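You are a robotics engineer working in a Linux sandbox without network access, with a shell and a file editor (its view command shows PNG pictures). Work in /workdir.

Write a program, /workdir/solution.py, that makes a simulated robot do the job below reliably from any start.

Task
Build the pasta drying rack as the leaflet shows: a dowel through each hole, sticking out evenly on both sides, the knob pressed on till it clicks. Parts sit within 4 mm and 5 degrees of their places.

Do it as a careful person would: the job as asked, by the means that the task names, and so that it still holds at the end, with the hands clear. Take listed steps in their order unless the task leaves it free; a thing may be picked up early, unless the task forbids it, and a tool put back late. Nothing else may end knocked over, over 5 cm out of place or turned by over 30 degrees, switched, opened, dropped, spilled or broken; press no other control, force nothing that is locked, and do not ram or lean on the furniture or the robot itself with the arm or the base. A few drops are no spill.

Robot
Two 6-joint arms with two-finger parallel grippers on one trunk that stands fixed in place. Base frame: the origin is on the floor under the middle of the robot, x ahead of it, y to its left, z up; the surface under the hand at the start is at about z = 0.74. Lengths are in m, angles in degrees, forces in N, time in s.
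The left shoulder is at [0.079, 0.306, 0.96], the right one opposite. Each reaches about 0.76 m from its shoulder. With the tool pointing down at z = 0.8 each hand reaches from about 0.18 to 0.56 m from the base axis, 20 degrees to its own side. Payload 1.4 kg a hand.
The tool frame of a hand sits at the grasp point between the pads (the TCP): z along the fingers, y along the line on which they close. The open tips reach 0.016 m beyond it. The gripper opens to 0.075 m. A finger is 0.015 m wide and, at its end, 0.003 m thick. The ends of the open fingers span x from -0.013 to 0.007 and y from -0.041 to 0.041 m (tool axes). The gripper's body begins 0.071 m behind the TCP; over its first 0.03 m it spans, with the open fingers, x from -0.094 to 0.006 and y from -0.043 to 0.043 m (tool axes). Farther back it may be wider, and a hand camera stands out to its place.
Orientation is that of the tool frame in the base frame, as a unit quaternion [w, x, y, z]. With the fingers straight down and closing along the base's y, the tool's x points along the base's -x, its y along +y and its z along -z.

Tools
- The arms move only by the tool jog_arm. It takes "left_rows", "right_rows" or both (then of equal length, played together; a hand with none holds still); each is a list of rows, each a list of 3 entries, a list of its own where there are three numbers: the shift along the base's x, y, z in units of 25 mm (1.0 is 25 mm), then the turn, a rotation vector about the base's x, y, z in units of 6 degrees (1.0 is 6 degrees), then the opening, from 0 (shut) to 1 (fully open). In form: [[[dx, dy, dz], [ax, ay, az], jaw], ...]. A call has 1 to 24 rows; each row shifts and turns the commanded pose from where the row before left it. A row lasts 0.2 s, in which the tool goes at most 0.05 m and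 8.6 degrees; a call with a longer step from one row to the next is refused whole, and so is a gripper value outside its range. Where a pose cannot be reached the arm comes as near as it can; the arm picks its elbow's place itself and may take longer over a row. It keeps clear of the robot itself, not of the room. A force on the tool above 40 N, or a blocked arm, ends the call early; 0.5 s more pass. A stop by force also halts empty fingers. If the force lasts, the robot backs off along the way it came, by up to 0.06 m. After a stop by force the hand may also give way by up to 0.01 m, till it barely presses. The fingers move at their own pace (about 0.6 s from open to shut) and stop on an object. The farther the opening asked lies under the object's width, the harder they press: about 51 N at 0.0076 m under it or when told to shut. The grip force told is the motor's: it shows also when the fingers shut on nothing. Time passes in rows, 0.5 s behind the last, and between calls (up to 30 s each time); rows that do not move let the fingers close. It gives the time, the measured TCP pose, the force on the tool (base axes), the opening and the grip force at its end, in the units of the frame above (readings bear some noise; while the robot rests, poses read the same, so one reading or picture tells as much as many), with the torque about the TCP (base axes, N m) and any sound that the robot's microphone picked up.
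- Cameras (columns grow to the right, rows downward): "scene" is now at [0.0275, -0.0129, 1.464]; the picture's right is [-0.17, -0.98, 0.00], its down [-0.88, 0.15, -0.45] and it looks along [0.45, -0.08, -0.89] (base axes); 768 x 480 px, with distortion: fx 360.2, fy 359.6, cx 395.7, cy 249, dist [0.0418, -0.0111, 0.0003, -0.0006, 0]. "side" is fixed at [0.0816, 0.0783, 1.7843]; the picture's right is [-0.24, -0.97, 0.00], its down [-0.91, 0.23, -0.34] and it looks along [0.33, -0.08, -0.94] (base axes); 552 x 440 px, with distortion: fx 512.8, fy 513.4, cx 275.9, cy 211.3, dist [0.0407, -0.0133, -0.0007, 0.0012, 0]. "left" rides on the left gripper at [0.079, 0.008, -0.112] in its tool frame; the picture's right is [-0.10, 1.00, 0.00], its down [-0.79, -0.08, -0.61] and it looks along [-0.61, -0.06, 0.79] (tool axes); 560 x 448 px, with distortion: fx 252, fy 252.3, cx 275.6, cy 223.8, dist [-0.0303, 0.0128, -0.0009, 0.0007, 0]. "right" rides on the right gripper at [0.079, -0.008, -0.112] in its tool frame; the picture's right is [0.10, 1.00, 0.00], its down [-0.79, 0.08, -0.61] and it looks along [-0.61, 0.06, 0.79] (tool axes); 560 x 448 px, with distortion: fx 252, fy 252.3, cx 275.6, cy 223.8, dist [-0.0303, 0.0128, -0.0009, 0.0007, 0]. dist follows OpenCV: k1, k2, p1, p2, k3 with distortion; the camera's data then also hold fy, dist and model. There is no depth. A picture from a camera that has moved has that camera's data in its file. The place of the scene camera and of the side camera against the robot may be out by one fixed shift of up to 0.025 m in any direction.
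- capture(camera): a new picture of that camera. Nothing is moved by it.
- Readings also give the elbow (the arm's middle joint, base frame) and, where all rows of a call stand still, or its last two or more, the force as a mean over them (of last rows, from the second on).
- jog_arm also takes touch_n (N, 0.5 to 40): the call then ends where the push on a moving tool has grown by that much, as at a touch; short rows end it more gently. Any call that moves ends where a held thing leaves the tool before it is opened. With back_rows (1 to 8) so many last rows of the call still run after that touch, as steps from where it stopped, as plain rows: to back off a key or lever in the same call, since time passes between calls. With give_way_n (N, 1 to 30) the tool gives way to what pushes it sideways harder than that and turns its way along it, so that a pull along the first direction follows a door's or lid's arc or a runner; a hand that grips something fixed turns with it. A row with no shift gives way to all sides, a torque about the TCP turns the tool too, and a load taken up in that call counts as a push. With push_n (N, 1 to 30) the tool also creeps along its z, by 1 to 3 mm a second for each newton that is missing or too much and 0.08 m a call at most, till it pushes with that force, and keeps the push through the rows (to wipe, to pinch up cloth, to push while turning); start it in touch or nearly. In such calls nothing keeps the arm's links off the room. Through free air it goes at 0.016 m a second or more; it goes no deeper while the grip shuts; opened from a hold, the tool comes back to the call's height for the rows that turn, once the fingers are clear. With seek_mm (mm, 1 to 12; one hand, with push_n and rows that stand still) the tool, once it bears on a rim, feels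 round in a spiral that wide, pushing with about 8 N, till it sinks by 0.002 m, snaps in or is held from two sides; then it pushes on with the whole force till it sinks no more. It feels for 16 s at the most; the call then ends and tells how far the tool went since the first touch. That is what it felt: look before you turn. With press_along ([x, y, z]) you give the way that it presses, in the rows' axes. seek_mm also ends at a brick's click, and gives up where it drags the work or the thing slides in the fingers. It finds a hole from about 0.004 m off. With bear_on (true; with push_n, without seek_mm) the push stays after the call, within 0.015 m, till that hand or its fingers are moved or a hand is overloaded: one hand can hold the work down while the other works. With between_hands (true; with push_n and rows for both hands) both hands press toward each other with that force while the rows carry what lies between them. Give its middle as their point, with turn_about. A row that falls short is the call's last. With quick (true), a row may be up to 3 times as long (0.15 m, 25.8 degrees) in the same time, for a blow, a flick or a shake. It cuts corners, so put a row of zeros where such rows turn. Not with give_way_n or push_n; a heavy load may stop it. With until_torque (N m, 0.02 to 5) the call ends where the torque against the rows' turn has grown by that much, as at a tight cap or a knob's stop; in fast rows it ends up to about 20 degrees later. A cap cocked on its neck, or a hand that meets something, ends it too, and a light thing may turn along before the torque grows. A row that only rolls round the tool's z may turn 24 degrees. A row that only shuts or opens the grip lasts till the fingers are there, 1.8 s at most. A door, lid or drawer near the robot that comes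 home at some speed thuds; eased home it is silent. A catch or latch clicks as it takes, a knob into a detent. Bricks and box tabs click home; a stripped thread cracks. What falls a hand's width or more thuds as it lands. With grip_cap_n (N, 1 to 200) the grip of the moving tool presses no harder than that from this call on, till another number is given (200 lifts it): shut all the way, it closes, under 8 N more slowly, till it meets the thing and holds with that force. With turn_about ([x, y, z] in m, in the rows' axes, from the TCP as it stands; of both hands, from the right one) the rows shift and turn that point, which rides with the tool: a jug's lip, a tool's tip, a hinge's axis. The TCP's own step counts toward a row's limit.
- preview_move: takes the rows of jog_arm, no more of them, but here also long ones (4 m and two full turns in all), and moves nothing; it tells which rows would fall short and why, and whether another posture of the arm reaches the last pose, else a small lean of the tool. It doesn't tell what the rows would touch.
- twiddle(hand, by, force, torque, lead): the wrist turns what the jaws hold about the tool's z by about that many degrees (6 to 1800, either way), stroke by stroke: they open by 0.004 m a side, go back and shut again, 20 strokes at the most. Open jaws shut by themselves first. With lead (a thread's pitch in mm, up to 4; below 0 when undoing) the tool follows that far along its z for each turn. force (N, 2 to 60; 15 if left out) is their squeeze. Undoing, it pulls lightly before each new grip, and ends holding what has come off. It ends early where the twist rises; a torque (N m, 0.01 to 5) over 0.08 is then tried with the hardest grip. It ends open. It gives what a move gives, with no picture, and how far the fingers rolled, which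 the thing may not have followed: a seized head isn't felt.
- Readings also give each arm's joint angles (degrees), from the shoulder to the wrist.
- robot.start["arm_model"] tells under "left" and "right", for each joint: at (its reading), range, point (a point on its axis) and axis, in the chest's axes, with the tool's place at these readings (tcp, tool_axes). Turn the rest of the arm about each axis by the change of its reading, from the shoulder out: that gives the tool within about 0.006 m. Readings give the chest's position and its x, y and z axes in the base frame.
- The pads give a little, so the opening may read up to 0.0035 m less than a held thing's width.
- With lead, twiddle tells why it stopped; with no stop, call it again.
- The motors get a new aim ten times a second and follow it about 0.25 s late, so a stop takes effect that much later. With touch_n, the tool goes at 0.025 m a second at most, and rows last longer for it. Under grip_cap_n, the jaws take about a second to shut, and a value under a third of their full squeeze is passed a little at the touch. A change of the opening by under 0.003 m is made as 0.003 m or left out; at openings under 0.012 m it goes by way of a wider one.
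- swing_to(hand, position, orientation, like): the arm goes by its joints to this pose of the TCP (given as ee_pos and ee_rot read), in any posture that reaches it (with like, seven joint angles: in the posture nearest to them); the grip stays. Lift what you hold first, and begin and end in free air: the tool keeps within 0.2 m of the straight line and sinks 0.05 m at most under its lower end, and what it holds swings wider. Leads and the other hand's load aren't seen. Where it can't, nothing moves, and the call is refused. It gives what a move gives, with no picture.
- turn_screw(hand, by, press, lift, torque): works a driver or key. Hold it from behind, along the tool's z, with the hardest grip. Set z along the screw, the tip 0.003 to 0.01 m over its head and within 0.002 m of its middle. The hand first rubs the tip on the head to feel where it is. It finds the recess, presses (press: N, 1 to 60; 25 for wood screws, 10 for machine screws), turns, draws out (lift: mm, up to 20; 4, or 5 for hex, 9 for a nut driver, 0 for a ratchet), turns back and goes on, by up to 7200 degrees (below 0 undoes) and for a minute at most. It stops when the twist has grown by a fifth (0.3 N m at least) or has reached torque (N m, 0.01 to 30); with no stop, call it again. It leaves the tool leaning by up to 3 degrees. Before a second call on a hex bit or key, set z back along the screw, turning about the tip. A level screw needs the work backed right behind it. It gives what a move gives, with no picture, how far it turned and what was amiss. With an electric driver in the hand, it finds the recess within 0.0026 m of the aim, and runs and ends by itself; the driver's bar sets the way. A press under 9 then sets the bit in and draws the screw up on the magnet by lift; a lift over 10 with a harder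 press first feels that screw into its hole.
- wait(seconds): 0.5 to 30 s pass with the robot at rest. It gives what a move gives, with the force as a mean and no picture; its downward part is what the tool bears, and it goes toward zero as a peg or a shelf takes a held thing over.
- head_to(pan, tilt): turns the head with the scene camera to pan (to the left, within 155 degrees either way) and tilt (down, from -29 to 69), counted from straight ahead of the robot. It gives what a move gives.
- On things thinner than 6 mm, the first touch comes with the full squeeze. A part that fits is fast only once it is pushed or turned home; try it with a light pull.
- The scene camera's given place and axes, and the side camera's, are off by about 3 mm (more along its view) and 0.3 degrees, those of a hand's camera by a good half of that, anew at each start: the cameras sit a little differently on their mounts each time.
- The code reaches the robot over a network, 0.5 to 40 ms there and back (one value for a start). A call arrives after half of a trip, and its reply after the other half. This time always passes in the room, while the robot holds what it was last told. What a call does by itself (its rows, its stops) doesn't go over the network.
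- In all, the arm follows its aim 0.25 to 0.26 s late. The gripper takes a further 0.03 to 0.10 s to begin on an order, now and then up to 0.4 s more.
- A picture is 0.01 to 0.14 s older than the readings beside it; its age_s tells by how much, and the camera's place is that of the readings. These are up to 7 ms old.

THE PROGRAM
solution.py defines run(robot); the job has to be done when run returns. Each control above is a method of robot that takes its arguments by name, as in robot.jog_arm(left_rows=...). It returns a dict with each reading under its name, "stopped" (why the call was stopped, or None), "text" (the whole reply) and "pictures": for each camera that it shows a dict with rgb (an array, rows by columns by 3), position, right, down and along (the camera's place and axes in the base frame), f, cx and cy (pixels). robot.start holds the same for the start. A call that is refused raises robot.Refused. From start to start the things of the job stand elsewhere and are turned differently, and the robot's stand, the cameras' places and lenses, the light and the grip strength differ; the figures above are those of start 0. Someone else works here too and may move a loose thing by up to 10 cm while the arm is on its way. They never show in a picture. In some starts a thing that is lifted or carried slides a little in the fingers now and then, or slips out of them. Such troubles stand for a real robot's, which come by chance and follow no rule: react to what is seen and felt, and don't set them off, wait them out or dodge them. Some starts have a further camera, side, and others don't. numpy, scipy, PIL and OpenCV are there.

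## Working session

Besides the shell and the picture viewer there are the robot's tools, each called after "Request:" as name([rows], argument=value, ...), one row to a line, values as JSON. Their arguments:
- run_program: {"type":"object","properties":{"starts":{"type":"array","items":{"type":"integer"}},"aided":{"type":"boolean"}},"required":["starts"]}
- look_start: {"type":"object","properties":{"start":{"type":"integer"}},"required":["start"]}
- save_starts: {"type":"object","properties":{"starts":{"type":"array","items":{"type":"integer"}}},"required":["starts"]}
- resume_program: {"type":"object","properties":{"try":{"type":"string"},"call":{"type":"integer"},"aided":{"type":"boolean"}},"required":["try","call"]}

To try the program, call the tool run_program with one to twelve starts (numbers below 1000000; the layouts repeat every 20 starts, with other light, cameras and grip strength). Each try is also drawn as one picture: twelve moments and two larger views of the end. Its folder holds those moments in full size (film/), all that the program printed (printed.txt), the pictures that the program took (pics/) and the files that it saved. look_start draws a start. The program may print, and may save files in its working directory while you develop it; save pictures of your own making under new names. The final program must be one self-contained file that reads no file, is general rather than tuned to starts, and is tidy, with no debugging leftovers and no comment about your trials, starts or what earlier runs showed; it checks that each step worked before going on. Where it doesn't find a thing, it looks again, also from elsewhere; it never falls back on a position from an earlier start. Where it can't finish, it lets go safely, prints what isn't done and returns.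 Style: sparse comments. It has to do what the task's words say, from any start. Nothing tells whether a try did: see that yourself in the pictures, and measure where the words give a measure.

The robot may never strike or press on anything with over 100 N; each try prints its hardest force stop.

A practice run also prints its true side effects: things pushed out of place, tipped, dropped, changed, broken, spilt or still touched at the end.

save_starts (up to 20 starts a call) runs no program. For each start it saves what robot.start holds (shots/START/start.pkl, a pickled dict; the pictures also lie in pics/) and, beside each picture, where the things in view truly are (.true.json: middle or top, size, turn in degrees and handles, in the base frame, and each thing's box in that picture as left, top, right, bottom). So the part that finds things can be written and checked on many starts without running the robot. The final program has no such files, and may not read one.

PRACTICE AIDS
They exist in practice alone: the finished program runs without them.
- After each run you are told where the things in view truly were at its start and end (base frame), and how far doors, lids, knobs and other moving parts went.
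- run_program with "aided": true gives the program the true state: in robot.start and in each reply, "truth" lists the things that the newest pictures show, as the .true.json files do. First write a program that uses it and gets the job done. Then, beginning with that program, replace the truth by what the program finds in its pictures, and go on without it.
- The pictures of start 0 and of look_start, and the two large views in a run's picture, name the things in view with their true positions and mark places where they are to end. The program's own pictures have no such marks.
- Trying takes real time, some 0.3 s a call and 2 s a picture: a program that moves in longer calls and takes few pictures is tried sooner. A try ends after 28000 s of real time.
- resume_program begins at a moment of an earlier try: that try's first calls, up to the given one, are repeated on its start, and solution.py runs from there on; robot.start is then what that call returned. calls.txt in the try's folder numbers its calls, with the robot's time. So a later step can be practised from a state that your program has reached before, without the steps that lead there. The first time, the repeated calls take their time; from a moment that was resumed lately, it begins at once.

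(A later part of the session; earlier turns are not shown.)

```bash
cd /workdir; cat src/e_rig.py; cat src/c_find.py; cat dev/hook.py dev/mk.sh
```

```text
# ---------------------------------------------------------------- the robot and what it knows of the table

Handling = namedtuple('Handling', 'name grasps turns opening width way tip depth')


def grasps_from_above(places, tilts, depth, yaws=(0,)):
    return np.array([shift(place) @ spin(Z, yaw) @ spin(Y, -tilt) @ pose(DOWN) @ shift([0.003, 0, -depth])
                     for place in places for yaw in yaws for tilt in tilts])


POST_GRASPS = grasps_from_above(np.outer([0.098, 0.118, 0.146, 0.166], X), range(-25, 6, 5), 0.002)
HANDLING = {
    FOOT: Handling('foot', grasps_from_above([[0, (FOOT_HALF[1] + MORTISE_HALF[1]) / 2, 0.023]], range(-20, 21, 10), 0.009, (0, 180)),
                   spin(Z, [0, 180]), 0.067, FOOT_HALF[1] - MORTISE_HALF[1], -Z, np.zeros(3), 0.0),
    POST: Handling('post', np.concatenate([spin(Z, roll) @ pose(LYING.T) @ POST_GRASPS for roll in (0, 90, 180, 270)]),
                   spin(Z, [0]), 0.055, 2 * POST_HALF, -Z, np.zeros(3), TENON),
    DOWEL: Handling('dowel', grasps_from_above([-0.112 * X], range(-40, 41, 10), 0.004, (0, 180)),
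                    spin(Z, [0, 180]), 0.03, 2 * DOWEL_RADIUS, X, DOWEL_HALF * X, DOWEL_HALF + POST_HALF),
    KNOB: Handling('knob', grasps_from_above([0 * X], (0, 10, 20, 25, 30, 35, 40, 45), 0.005),
                   spin(Z, np.arange(0, 360, 15)), 0.055, 2 * KNOB_RADIUS, -Z, -KNOB_RADIUS * Z, PIN)}


def fixture(lo, hi, T=np.eye(4)):
    shape = Shape()
    shape.solids = [(np.array(lo, float), np.array(hi, float), 0.0)]
    return Body(T, shape=shape)


def doubtful(found, least=0.45):
    return [b for b, (hits, in_sight) in found.items() if in_sight >= 10 and hits < (least - 0.2 * (b.shape is KNOB)) * in_sight]


class Rig:
    def __init__(self, robot):
        self.robot, self.belief, self.rng = robot, Belief(), np.random.default_rng(0)
        self.parts = [self.belief.forget(Body(np.eye(4), None, shape), spread(0, 0))
                      for shape in [FOOT, POST, KNOB] + [DOWEL] * len(HOLES)]
        self.foot, self.post, self.knob, *self.dowels = self.parts
        self.missing, self.untouched, self.holes = list(self.parts), set(self.parts), [None] * len(HOLES)
        self.fixtures = [fixture([-1, -2, 0], [2, 2, TABLE]), fixture([-0.3, -0.43, 0.795], [0.158, 0.43, 0.862]),
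                         fixture([-0.05, -0.04, 0.8], [0.05, 0.04, 1.5])]
        self.trunk = Obstacles(self.fixtures[1:])
        self.gains = {name: white_balance(pic) for name, pic in robot.start['pictures'].items()}
        self.arms = [Arm(self, side, robot.start) for side in ('left', 'right')]
        self.scene_eye, self.sounds = None, []

    @property
    def things(self):
        """The parts whose places are known."""
        return [b for b in self.parts if not any(b is m or b.rides_on(m) for m in self.missing)]

    @property
    def rack(self):
        return [b for b in self.parts if b.rides_on(self.foot)]

    @property
    def standing(self):
        """What the arms must avoid: a rack that has shifted still stands near its old place."""
        return self.things + ([self.foot] + self.rack if self.rack and self.foot in self.missing else [])

    def lose(self, body):
        if body not in self.missing:
            self.missing.append(body)
        self.untouched.discard(body)
        self.holes = [None if dowel is body else dowel for dowel in self.holes]
        body.T, body.parent = body.world, None

    def call(self, name, **arguments):
        try:
            reply = getattr(self.robot, name)(**arguments)
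        except self.robot.Refused as refusal:
            raise Trouble(f'{name} was refused: {refusal}')
        for arm in self.arms:
            arm.read(reply)
        self.sounds.append(str(reply.get('heard', '')))
        return reply

    def feel(self):
        for arm in self.arms:
            body = arm.load
            if body and arm.width < 0.6 * HANDLING[body.shape].width:
                self.lose(body)
                raise Slipped(f'the {HANDLING[body.shape].name} slipped out of the {arm.side} hand')

    def picture(self, arm=None):
        name = arm.side if arm else 'scene'
        pic = self.robot.capture(camera=name)['pictures'][name]
        if arm:
            arm.update(camera_pose(pic) @ inv(arm.mount))
        elif self.scene_eye is None:
            self.scene_eye = self.belief.forget(Body(camera_pose(pic)), spread(12, 0.35))
        beads = [carried(a.T, hand_beads(a.width)) if a is arm else a.beads(a.q, loaded=False) for a in self.arms]
        return View(pic, arm.eye if arm else self.scene_eye, np.vstack(beads), self.gains[name])

    def slacken(self, body, mm, degrees):
        """Allow for a held body having slid in the fingers."""
        B = np.eye(6)
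        B[:3, 3:] = -skew(body.T[:3, 3])
        self.belief.loosen(body, B @ spread(mm, degrees) @ B.T)

    def jostle(self, much=1):
        """Allow for the rack having been touched."""
        self.belief.loosen(self.foot, much ** 2 * spread([1.2, 1.2, 0.05], [0.1, 0.1, 0.5]))
        if self.post.parent is self.foot:
            self.belief.loosen(self.post, spread(0.1, [0.8, 0.8, 0.4]))

    def unsettle(self, body, much=1):
        """Allow for a body having shifted in the ways that are open to it."""
        if body.parent is None:
            self.belief.loosen(body, much ** 2 * spread([2, 2, 0.1], [0.05, 0.05, 1]))
        elif body.parent is self.foot:
            self.jostle(1.5 * much)
        elif body.parent is self.post:
            self.belief.loosen(body, spread([1.5 * much, 0.3, 0.3], [0, 0.8, 0.8], body.T[:3, :3]))
        else:
            self.slacken(body, much * np.array([2, 0.5, 2]), much * np.array([0.5, 1.5, 0.7]))

    def observe(self, views, bodies):
        """Learn from the views; gives the bodies that aren't where they were believed to be."""
        belief, bodies = self.belief, [b for b in bodies if b in self.things]
        prior, found = belief.save(), belief.fit(views, bodies, self.things)
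        for much, least in ((1, 0.75), (4, 0.45)):
            weak, first = doubtful(found, least), belief.save()
            if weak:
                belief.restore(prior)
                for body in weak:
                    self.unsettle(body, much)
                wider, again = belief.save(), belief.fit(views, bodies, self.things)
                if sum(again[b][0] - found[b][0] * (1.08 if b in weak else 1) for b in bodies) > 3:
                    prior, found = wider, again
                else:
                    belief.restore(first)
        astray = doubtful(found)
        long = [b for b in bodies if b.shape.spine and b not in astray and b.parent is not self.foot]
        slid = {b: apply(b.T, d * b.shape.spine[0]) for b in long if (d := overshoot(views, b, self.things))}
        if astray or slid:
            belief.restore(prior)
            for body, origin in slid.items():
                axis = body.shape.spine[0]
                body.T = body.T @ shift(axis * (apply(inv(body.T), origin) @ axis))
                belief.loosen(body, spread(3 * axis, 0, body.T[:3, :3]))
            belief.fit(views, [b for b in bodies if b not in astray], self.things)
        return astray

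    def choose(self, views, body, ways):
        """Try each way in which the body may lie and keep the best, if the views bear it out."""
        best, kept, bodies = -np.inf, None, [body] + [b for b in self.parts if b.rides_on(body)]
        for T in ways:
            with self.belief.supposing():
                body.T = T
                found = self.belief.fit(views, bodies, self.things)
                hits, in_sight = sum(found.values())
                if hits >= 4 and body not in doubtful(found) and 2 * hits - in_sight > best + 1:
                    best, kept = 2 * hits - in_sight, self.belief.save()
        if kept:
            self.belief.restore(kept)
        return kept is not None

    def find(self, view):
        for shape in HANDLING:
            wanted = [b for b in self.missing if b.shape is shape]
            if shape is FOOT and self.rack:
                tries, doubt = [shift(NEARBY) @ self.foot.T], spread([14, 14, 0.3], [0.1, 0.1, 7])
            else:
                tries, doubt = guesses(view, shape, len(wanted) + 3, self.things), spread([6, 6, 0.6], [0.1, 0.1, 2])
            for ways in tries if wanted else []:
                body, saved = wanted[0], self.belief.save()
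                body.T = ways[0]
                self.belief.forget(body, doubt if body in self.untouched or shape is FOOT else spread([7, 7, 6], 2))
                self.belief.tie(body, view.eye)
                self.missing.remove(body)
                if self.choose([view], body, ways):
                    wanted.remove(body)
                else:
                    self.missing.append(body)
                    self.belief.restore(saved)
                if not wanted:
                    break

    def look_around(self):
        """Views of the table: first from the head, then from the hands."""
        for arm in self.arms:
            arm.park()
        yield self.picture()
        for y in (0.05, -0.1, 0.25, -0.3, 0.0, -0.2):
            arm, spot = self.arms[y < 0], np.array([self.rng.uniform(0.3, 0.45), y, TABLE])
            if arm.load is None:
                Q, eyes = arm.viewpoints(spot, 0.36, 0.45)
                arm.visit(Q, unit(eyes - spot)[:, 2])
                yield self.picture(arm)
                arm.park()

    def survey(self):
        """Check the parts that lie or stand on the table, and find those that are missing."""
        for view in self.look_around():
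            loose = [b for b in self.things if b.parent is None]
            for body in loose:
                self.unsettle(body)
            for body in self.observe([view], loose):
                self.lose(body)
            self.find(view)
            if not self.missing:
                return
        raise Trouble('not found: ' + ', '.join(HANDLING[b.shape].name for b in self.missing))

    def calibrate(self):
        """Learn each arm's joint offsets from unlike views of the parts."""
        for arm in self.arms:
            arm.other.park()
            seen = []
            for _ in range(4):
                large = [b for b in (self.foot, self.post) if b in self.things]
                if len(large) < 2:
                    raise Trouble('a part was moved')
                Q, eyes = arm.viewpoints([self.foot.place, apply(self.post.world, 0.14 * Z)], 0.27, 0.36)
                room = np.minimum(arm.obstacles().distance(arm.beads(Q)), headroom(arm.beads(Q)))
                novelty = np.min([norm(Q - q, axis=1) for q in seen] or [Q[:, 0] * 0], 0)
                seen.append(Q[arm.visit(Q, np.minimum(novelty, 1.3) + unit(eyes - self.foot.place)[:, 2]
                                        + np.minimum(room, 0.06) * 30)])
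                view = self.picture(arm)
                for body in self.observe([view], large + [self.knob] if len(seen) == 1 else self.things):
                    if body in large:
                        self.lose(body)

    def furnish(self):
        """Fence off the leaflet, the dowel rests and whatever stands beside the parts."""
        for arm in self.arms:
            arm.park()
        view = self.picture()
        self.observe([view], self.things)
        P = np.vstack([carried(b.world, b.shape.beads) for b in self.things])
        self.area = P[:, :2].min(0), P[:, :2].max(0)
        (_, right), (far, left) = self.area
        score, T = find_leaflet(view)
        if score < 0.15 or T[0, 3] < far:
            T = shift([far + 0.015, 0, TABLE])
        self.fixtures += [fixture([0, -0.5, -0.1], [0.1, 0.9, 0.31], T @ spin(Y, LEAFLET_LEAN)),
                          fixture([0, left + 0.085, 0], [1, 1, 0.83]), fixture([0, -1, 0], [1, right - 0.085, 0.83])]
        self.rests = [fixture([-0.017, -0.02, -0.02], [0.017, 0.02, -0.003], d.world @ shift(end * X))
                      for d in self.dowels for end in (-0.083, 0.083)]


# ---------------------------------------------------------------- finding parts on the table

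CELL = 0.002
GRID = np.stack(np.meshgrid(np.arange(380) * CELL + 0.1, np.arange(600) * CELL - 0.6, indexing='ij'), -1)
LYING = np.array([[0, 0, 1], [0, -1, 0], [1, 0, 0.0]])
NEARBY = 0.035 * np.array([[x, y, 0] for x in range(-3, 4) for y in range(-3, 4) if x * x + y * y < 11])
LEAFLET_TOP, LEAFLET_LEAN = 1.005, 29


def plane(z):
    return np.dstack([GRID, np.full(GRID.shape[:2], z)])


def white_balance(pic):
    """The gains that give the table top its usual colour."""
    view = View(pic, Body(camera_pose(pic)), None)
    uv = view.project(plane(TABLE)[50:250:3, 100:500:3])
    rgb = view.sample(view.rgb, uv)[view.within(uv)]
    rgb = rgb[(rgb.max(1) > 110) & (rgb.max(1) < 250) & (rgb.max(1) < 1.33 * rgb.min(1))]
    if len(rgb) < 200:
        return 1.0
    gain = np.array([205, 201, 184]) / np.median(rgb, 0)
    return gain * np.clip(gain[1], 0.9, 1.15) / gain[1]


def top_view(view, z, bodies=()):
    """The colour classes as seen from above at this height, and where neither arms nor the bodies hide them."""
    P, eye = plane(z), view.eye.place
    uv, coarse = view.project(P), P[::2, ::2].reshape(-1, 3)
    free = view.sees(coarse)
    for body in bodies:
        back = inv(body.world)
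        free &= ~body.shape.hides(apply(back, eye), apply(back, coarse), 0.003)
    free = np.kron(free.reshape(P[::2, ::2].shape[:2]), np.ones((2, 2), bool))
    known = free & view.within(uv) & ((P - eye) @ view.eye.world[:3, 2] > 0.05)
    return view.sample(view.kinds, uv), known.astype(np.float32)


def outside(P, half, yaw):
    d = abs(P @ turn(Z, yaw)[:2, :2]) - half
    return norm(np.maximum(d, 0), axis=-1) + np.minimum(d.max(-1), 0)


def matches(inner, outer, known, half, border, yaws, count):
    """The best places (score, xy, yaw) for a rectangle of one class with a border of another on both sides."""
    def share(image, kernel, caution):
        kernel = (kernel / kernel.sum()).astype(np.float32)
        part, seen = (cv2.filter2D(m, -1, kernel, borderType=cv2.BORDER_CONSTANT) for m in (image * known, known))
        return part / (seen + caution * (1 - seen))

    n = int((norm(half) + border[1]) / CELL) + 1
    P = np.stack(np.meshgrid(*[np.arange(-n, n + 1) * CELL] * 2, indexing='ij'), -1)
    best, angle = np.zeros(known.shape, np.float32), np.zeros(known.shape)
    for yaw in yaws:
        d = outside(P, half, yaw)
        side = (d > border[0]) & (d < border[1]) & (P @ turn(Z, yaw)[:2, 1] > 0)
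        score = share(inner, ramp(-d, -CELL / 2, CELL / 2), 0.5) * share(outer, side, 0.1) * share(outer, side[::-1, ::-1], 0.1)
        angle[score > best], best = yaw, np.maximum(score, best)
    found = []
    for _ in range(count):
        k = np.unravel_index(best.argmax(), best.shape)
        found.append((float(best[k]), GRID[k], angle[k]))
        best[outside(GRID - GRID[k], np.multiply(half, 1.6), angle[k]) < 0.006] = 0
    return found


def guesses(view, shape, count, bodies):
    """Likely loose parts of this shape besides the known bodies; each guess lists the ways in which it may lie."""
    z, colour, half, border, step, least = {FOOT: (0.762, WOOD, FOOT_HALF, (0.014, 0.028), 5, 0.52),
                                            POST: (0.758, WOOD, (0.136, POST_HALF), (0.008, 0.022), 2.5, 0.4),
                                            DOWEL: (0.757, PALE, (DOWEL_HALF, 0.004), (0.004, 0.012), 1.5, 0.4),
                                            KNOB: (0.756, RED, (0.011, 0.011), (0.01, 0.02), 180, 0.5)}[shape]
    kinds, known = top_view(view, z, bodies)
    inner, known = kinds[..., colour] * (1 - kinds[..., LIGHT]), known * (1 - kinds[..., DARK])
    outer = np.maximum(kinds[..., LIGHT], kinds[..., WOOD if shape is DOWEL else LIGHT])
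    for score, xy, yaw in matches(inner, outer, known, half, border, np.arange(0, 180, step), count):
        T = pose(turn(Z, yaw), [*xy, {FOOT: TABLE, POST: TABLE + POST_HALF}.get(shape, z)])
        if score < least:
            return
        if shape is POST:
            yield [T @ spin(Z, end) @ pose(LYING) @ spin(Z, roll) @ shift(-s * Z)
                   for end in (0, 180) for roll in (0, 90) for s in (0.128, 0.144)]
        else:
            yield T @ shift(np.outer([0, -0.016, 0.016], X)) if shape is DOWEL else [T]


def find_leaflet(view):
    """The pose of the leaflet's foot line, from its upper edge."""
    kinds, known = top_view(view, LEAFLET_TOP)
    known *= (abs(GRID[..., 1]) < 0.45) & (GRID[..., 0] > 0.5)
    paper = kinds[..., LIGHT] * view.sample(ramp(view.rgb.max(2), 125, 150), view.project(plane(LEAFLET_TOP)))
    score, xy, yaw = matches(paper, 1 - paper, known, (0.05, 0.21), (0.0, 0.02), np.arange(-6, 6.1), 1)[0]
    run = (LEAFLET_TOP - TABLE) * np.tan(rad(LEAFLET_LEAN))
    return score, pose(turn(Z, yaw), [*xy, TABLE]) @ shift((0.045 - run) * X)


# ---- dev hook
import pickle, glob, time, traceback
np.set_printoptions(precision=2, suppress=True, linewidth=170)
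class G: slide = []; fits = 0; rec = []; over = True; track = False; known = []; aided = True; trace = False; n = 0; step = 0; t = 0; truth = []; calls = 0; skip = 0; stop = 999; save = True; verbose = True
def d6(d): return np.r_[d[:3] * 1e3, deg(d[3:])].round(1)
def overlay(v, scale=1.5):
    im = cv2.resize(np.clip(v.rgb, 0, 255).astype(np.uint8), None, fx=scale, fy=scale, interpolation=cv2.INTER_CUBIC)
    for b, o in v.found.items():
        uv = v.project(apply(b.world, o.points))
        for u, h, c in zip(uv, o.hit, o.covered):
            x, y = np.round((u + .5) * scale - .5).astype(int); im[max(y, 0):y + 2, max(x, 0):x + 2] = (0, 255, 0) if h else (0, 120, 255) if c else (255, 0, 255)
    return im
def support(views, body):
    outlines = [v.found[body] for v in views if body in getattr(v, 'found', {})]
    return sum(o.weight @ o.hit for o in outlines), sum(o.weight @ ~o.covered for o in outlines)
_measure, _fit = Outline.measure, Belief.fit
def _m(self, reach): _measure(self, reach); self.view.found[self.body] = self
def _f(self, views, *a, **k):
    for v in views: v.found = {}
    G.fits += 1
    return _fit(self, views, *a, **k)
Outline.measure, Belief.fit = _m, _f
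def nm(rig, b): return HANDLING[b.shape].name[0] + (str(rig.dowels.index(b)) if b in rig.dowels else '')
def log(*a): print('%6.1f' % G.t, *a, flush=True)
STD = ('stops so far', 'time', 'left_', 'right_', 'chest', 'head pan', 'left joints allow', 'right joints allow')
def wrap_method(cls, name):
    def deco(f):
        old = getattr(cls, name)
        setattr(cls, name, lambda self, *a, **k: f(old, self, *a, **k))
    return deco
@wrap_method(Rig, 'call')
def _(old, self, name, **kw):
    r = old(self, name, **kw); G.t = r['time']; G.calls += 1; G.last = r
    odd = [l for l in r['text'].split('\n') if l and not l.startswith(STD)]
    if odd or r['stopped']: log('   !!', [l[:150] for l in odd] or r['stopped'])
    for side in ('left', 'right'):
        if norm(r[side + '_wrist_force']) > 27 and side + '_rows' in kw: log('   force', side, r[side + '_wrist_force'], [f.name for f in traceback.extract_stack() if f.name not in ('_', 'play', 'shift', 'line')][-3:])
    if G.track and name == 'jog_arm':
        G.calls += 1; c = self.robot.capture(camera='scene'); track(self, c.get('truth', []), ' '.join(f.name for f in traceback.extract_stack() if f.name not in ('_', '<lambda>', 'logged', '<module>'))[-60:])
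    return r
@wrap_method(Arm, 'reaches')
def _(old, self, aims):
    G.calls += 1; r = old(self, aims)
    if not r: log('   preview says no', self.side)
    return r
@wrap_method(Rig, 'picture')
def _(old, self, arm=None):
    cap = self.robot.capture
    class R:
        def capture(s, **k):
            r = cap(**k); G.truth = r.get('truth', []); return r
    robot, self.robot = self.robot, R()
    try: v = old(self, arm)
    finally: self.robot = robot
    track(self, G.truth, f'pic {G.n}')
    if G.trace: log('     ', G.n, true_state(G.truth))
    G.calls += 1; v.call = G.calls; v.gain = self.gains[arm.side if arm else 'scene']; v.n = G.n; G.n += 1; v.name = arm.side if arm else 'scene'; v.truth = G.truth
    return v
def track(rig, truth, where):
    for o in truth:
        c = np.array(o['centre']) * 1e3
        if c[2] > 775 and o['name'] != 'leaflet' or not any(w in o['name'] for w in ('rack foot', 'rack post', 'dowel', 'knob', 'leaflet')) or c[1] > 550: continue
        same = [k for k in G.known if k[0] == o['name']]
        k = min(same, key=lambda k: norm(k[1] - c)) if same else None
        many = o['name'] in ('long dowel', 'short peppermint stick') or o['name'] == 'dowel rest' and (k is None or norm(k[1] - c) > 250)
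        if k is None or many and norm(k[1] - c) > 3:
            G.known.append([o['name'], c, o['yaw']])
            if G.t > G.t0 + 15 and k is not None: log('   TRUTH new', o['name'], c, o['yaw'], '@', where)
        elif norm(k[1] - c) > 3 or abs((k[2] - o['yaw'] + 90) % 180 - 90) > 2.5 and 'knob' not in o['name']:
            log('   TRUTH moved', o['name'], k[1], k[2], '->', c, o['yaw'], '@', where); k[1:] = c, o['yaw']
def dump(v):
    if G.save: cv2.imwrite(f'o{v.n:03d}_{v.name}.jpg', overlay(v)[..., ::-1])
@wrap_method(Rig, 'observe')
def _(old, self, views, bodies):
    before = {b: b.world for b in bodies}; held = {b: b.T for b in bodies if b.parent in [a.hand for a in self.arms]}
    G.fits = 0; r = old(self, views, bodies); fits = G.fits
    if fits > 1 and any(b in self.things for b in bodies):
        with self.belief.supposing(): self.belief.fit(views, [b for b in bodies if b in self.things], self.things, (1.5,))
    for v in views: dump(v)
    errors(self, views, [b for b in bodies if b not in r])
    who = {a.hand: a.side for a in self.arms}; who.update({self.foot: 'f', self.post: 'p', None: None})
    G.rec.append(dict(t=G.t, step=G.step, views=[(v.call, v.name, v.n, v.eye.world, v.beads.astype(np.float32), v.gain, v.truth) for v in views],
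                      things={nm(self, b): (b.world, who[b.parent]) for b in self.things}, hands={a.side: a.T for a in self.arms},
                      bodies=[nm(self, b) for b in bodies if b not in r], where=[f.name for f in traceback.extract_stack() if f.name != '_'][-3:]))
    for b, T in held.items():
        d = gap(inv(T), inv(b.T)); d = gap(b.T @ inv(T), np.eye(4))
        if norm(d[:3]) > .0035 or norm(d[3:]) > rad(2.2): log('   inhand', *[v.n for v in views], nm(self, b), d6(d))
    big = any(norm(gap(b.world, before[b])[:3]) > 0.004 for b in bodies if b is self.foot or b.rides_on(self.foot))
    if G.verbose or r or big and G.step > 6:
        log('  see', f'x{fits}', ' '.join(f'{v.n}{v.name[0]}' for v in views), ' '.join('%s %.0f/%.0f' % (nm(self, b), *support(views, b)) for b in bodies if support(views, b)[1] > 0),
            '| moved', d6(gap(bodies[0].world, before[bodies[0]])) if bodies else '', 'ASTRAY ' + ' '.join(nm(self, b) for b in r) if r else '')
    return r
@wrap_method(Rig, 'find')
def _(old, self, view):
    old(self, view); self.belief.save()
    with self.belief.supposing(): self.belief.fit([view], self.things, self.things) if self.things else 0; dump(view)
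    log('  find', view.n, 'missing', [nm(self, b) for b in self.missing])
@wrap_method(Job, 'pick')
def _(old, self, plan):
    g = np.argmin(abs(HANDLING[plan.body.shape].grasps - plan.grasp).sum((1, 2)))
    log(' pick', nm(self, plan.body), plan.arm.side, 'grasp', g, 'comfort %.0f' % plan.comfort, plan.body.place * 1e3)
    old(self, plan); log(' held width %.4f' % plan.arm.width)
@wrap_method(Job, 'put_down')
def _(old, self, arm, place):
    b = arm.load; log(' put', nm(self, b), place[:3, 3] * 1e3); old(self, arm, place); log(' put off', d6(gap(b.world, place)))
@wrap_method(Job, 'enter')
def _(old, self, plan, host, sights):
    log(' enter', nm(self, plan.body), plan.arm.side, 'comfort %.0f' % plan.comfort, 'way', (host.world @ plan.seat)[:3, :3] @ HANDLING[plan.body.shape].way)
    r = old(self, plan, host, sights); log(' entered', d6(gap(plan.body.world, host.world @ plan.seat))); return r
@wrap_method(Job, 'steer')
def _(old, self, arm, k, w, short, dip):
    x = self.holes[k].world[:3, 0]
    if short < norm(self.offset(k)) - 1e-6: G.slide.append('%.0f(%.1f/%.1f)' % (1e3 * norm(self.offset(k)), -deg(x[2] * np.sign(x @ w)), deg(self.post.world[:3, 2] @ w)))
    return old(self, arm, k, w, short, dip)
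@wrap_method(Arm, 'twist')
def _(old, self, move):
    getattr(G, 'slide', []).append('TW' if norm(move) else 'JAM'); G.twists = getattr(G, 'twists', 0) + 1
    if traceback.extract_stack()[-3].name != 'slide': log('   twist', move * 1e3)
    return old(self, move)
@wrap_method(Job, 'slide')
def _(old, self, arm, k):
    G.slide = []; f = self.foot.world
    try: old(self, arm, k)
    finally: log(' slide', *G.slide, 'foot', d6(gap(self.foot.world, f))[[0, 1, 5]])
@wrap_method(Job, 'regrip')
def _(old, self, k):
    log(' REGRIP', self.offset(k) * 1e3); return old(self, k)
_overshoot = overshoot
def overshoot(views, body, others):
    d = _overshoot(views, body, others)
    if d: log('   slid', *[v.n for v in views], HANDLING[body.shape].name, '%.0f' % (d * 1e3))
    return d if G.over or body.parent is None and abs(d) > 0.007 else 0
def errors(rig, views, bodies):
    truth = {(o['name'], *o['centre']): o for v in views for o in v.truth}.values(); out = []
    def err(b):
        c = apply(b.world, {FOOT: .015 * Z, POST: .141 * Z}.get(b.shape, 0 * Z))
        t = [np.array(o['centre']) for o in truth if o['name'] == {FOOT: 'rack foot', POST: 'rack post', KNOB: 'red knob', DOWEL: 'long dowel'}[b.shape]]
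        return min((c - p for p in t), key=norm) if t else None
    for b in bodies:
        if b not in rig.things or b.parent is None and len(bodies) > 3 or err(b) is None: continue
        e = err(b); ref = rig.foot if b is rig.post else rig.post
        if ref in bodies and ref is not b and b is not rig.foot and err(ref) is not None: e = e - err(ref); lim = .0032
        else: lim = .006
        if norm(e) > lim: out.append('%s %s' % (nm(rig, b), (e @ b.world[:3, :3] * 1e3).round(0)))
    if out: log('   ERR', *[v.n for v in views], *out)
def true_state(truth):
    post = [o for o in truth if o['name'] == 'rack post']
    if not post: return ''
    c = np.array(post[0]['centre']); out = []
    for o in sorted((o for o in truth if o['name'] == 'long dowel' and o['centre'][2] > .8), key=lambda o: o['centre'][2]):
        d = np.array(o['centre']) - c; a = rad(o['yaw']); w = np.array([np.cos(a), np.sin(a), 0]); w *= np.sign(w[0])
        out.append('%d:%.1f' % (round((o['centre'][2] - .832) / .024), 1e3 * d @ w))
    return 'TRUE post %s ' % (c * 1e3) + ' '.join(out)
class Pk(pickle.Pickler):
    def persistent_id(self, o):
        for n in ('FOOT', 'POST', 'DOWEL', 'KNOB'):
            if o is globals()[n]: return n
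        if isinstance(o, type) and globals().get(o.__name__) is o: return o.__name__
        if o is self.robot: return 'robot'
class Up(pickle.Unpickler):
    def persistent_load(self, n): return self.robot if n == 'robot' else globals()[n]
class Stop(Exception): pass
@wrap_method(Job, 'attempt')
def _(old, self, step, *a):
    G.step += 1
    if G.step <= G.skip: return
    def logged(*a):
        try: return step(*a)
        except Trouble as e: log('TROUBLE', str(e)[:70], '@', [f'{f.name}:{f.lineno}' for f in traceback.extract_tb(e.__traceback__) if f.name not in ('_', '<lambda>', 'logged')]); raise
    log('STEP', G.step, step.__name__, *a)
    r = old(self, logged, *a)
    if G.aided and G.step > 7: G.calls += 1; log('  ', true_state(self.robot.capture(camera='scene').get('truth', [])), '| est', *['%.1f' % (-1e3 * norm(self.offset(k)) * np.sign(self.offset(k)[0])) for k in range(8) if self.holes[k]])
    with open(f'ck{G.step}.pkl', 'wb') as f: p = Pk(f); p.robot = self.robot; p.dump((self, G.n, G.calls, G.t))
    log('checkpoint', G.step, 'call', G.calls, 'cpu %.0f' % time.process_time())
    if G.step >= G.stop: raise Stop
    return r
def run(robot):
    if G.skip:
        u = Up(open(glob.glob(f'/workdir/runs/{G.run}*/ck{G.skip}.pkl')[0], 'rb')); u.robot = robot; job, G.n, G.calls, G.t = u.load()
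    else: job = Job(robot)
    G.t0 = G.t
    try: job.build()
    except Trouble as trouble: job.give_up(trouble)
    except Stop: pass
    finally: pickle.dump(G.rec, open('rec.pkl', 'wb'))
# keep the tool's reply short: the log goes to a file
_logf = open('log.txt', 'w')
def log(*a): print('%6.1f' % G.t, *a, file=_logf, flush=True)
#!/bin/bash
# mk.sh            -> final;  mk.sh 'G.stop=5; ...' -> with dev hook
cd /workdir; cat src/[a-f]_*.py > solution.py
if [ $# -gt 0 ]; then cat dev/hook.py >> solution.py; for l in "$@"; do if [ -f "dev/$l.py" ]; then cat dev/$l.py >> solution.py; else echo "$l" >> solution.py; fi; done; fi
python -m py_compile solution.py
```

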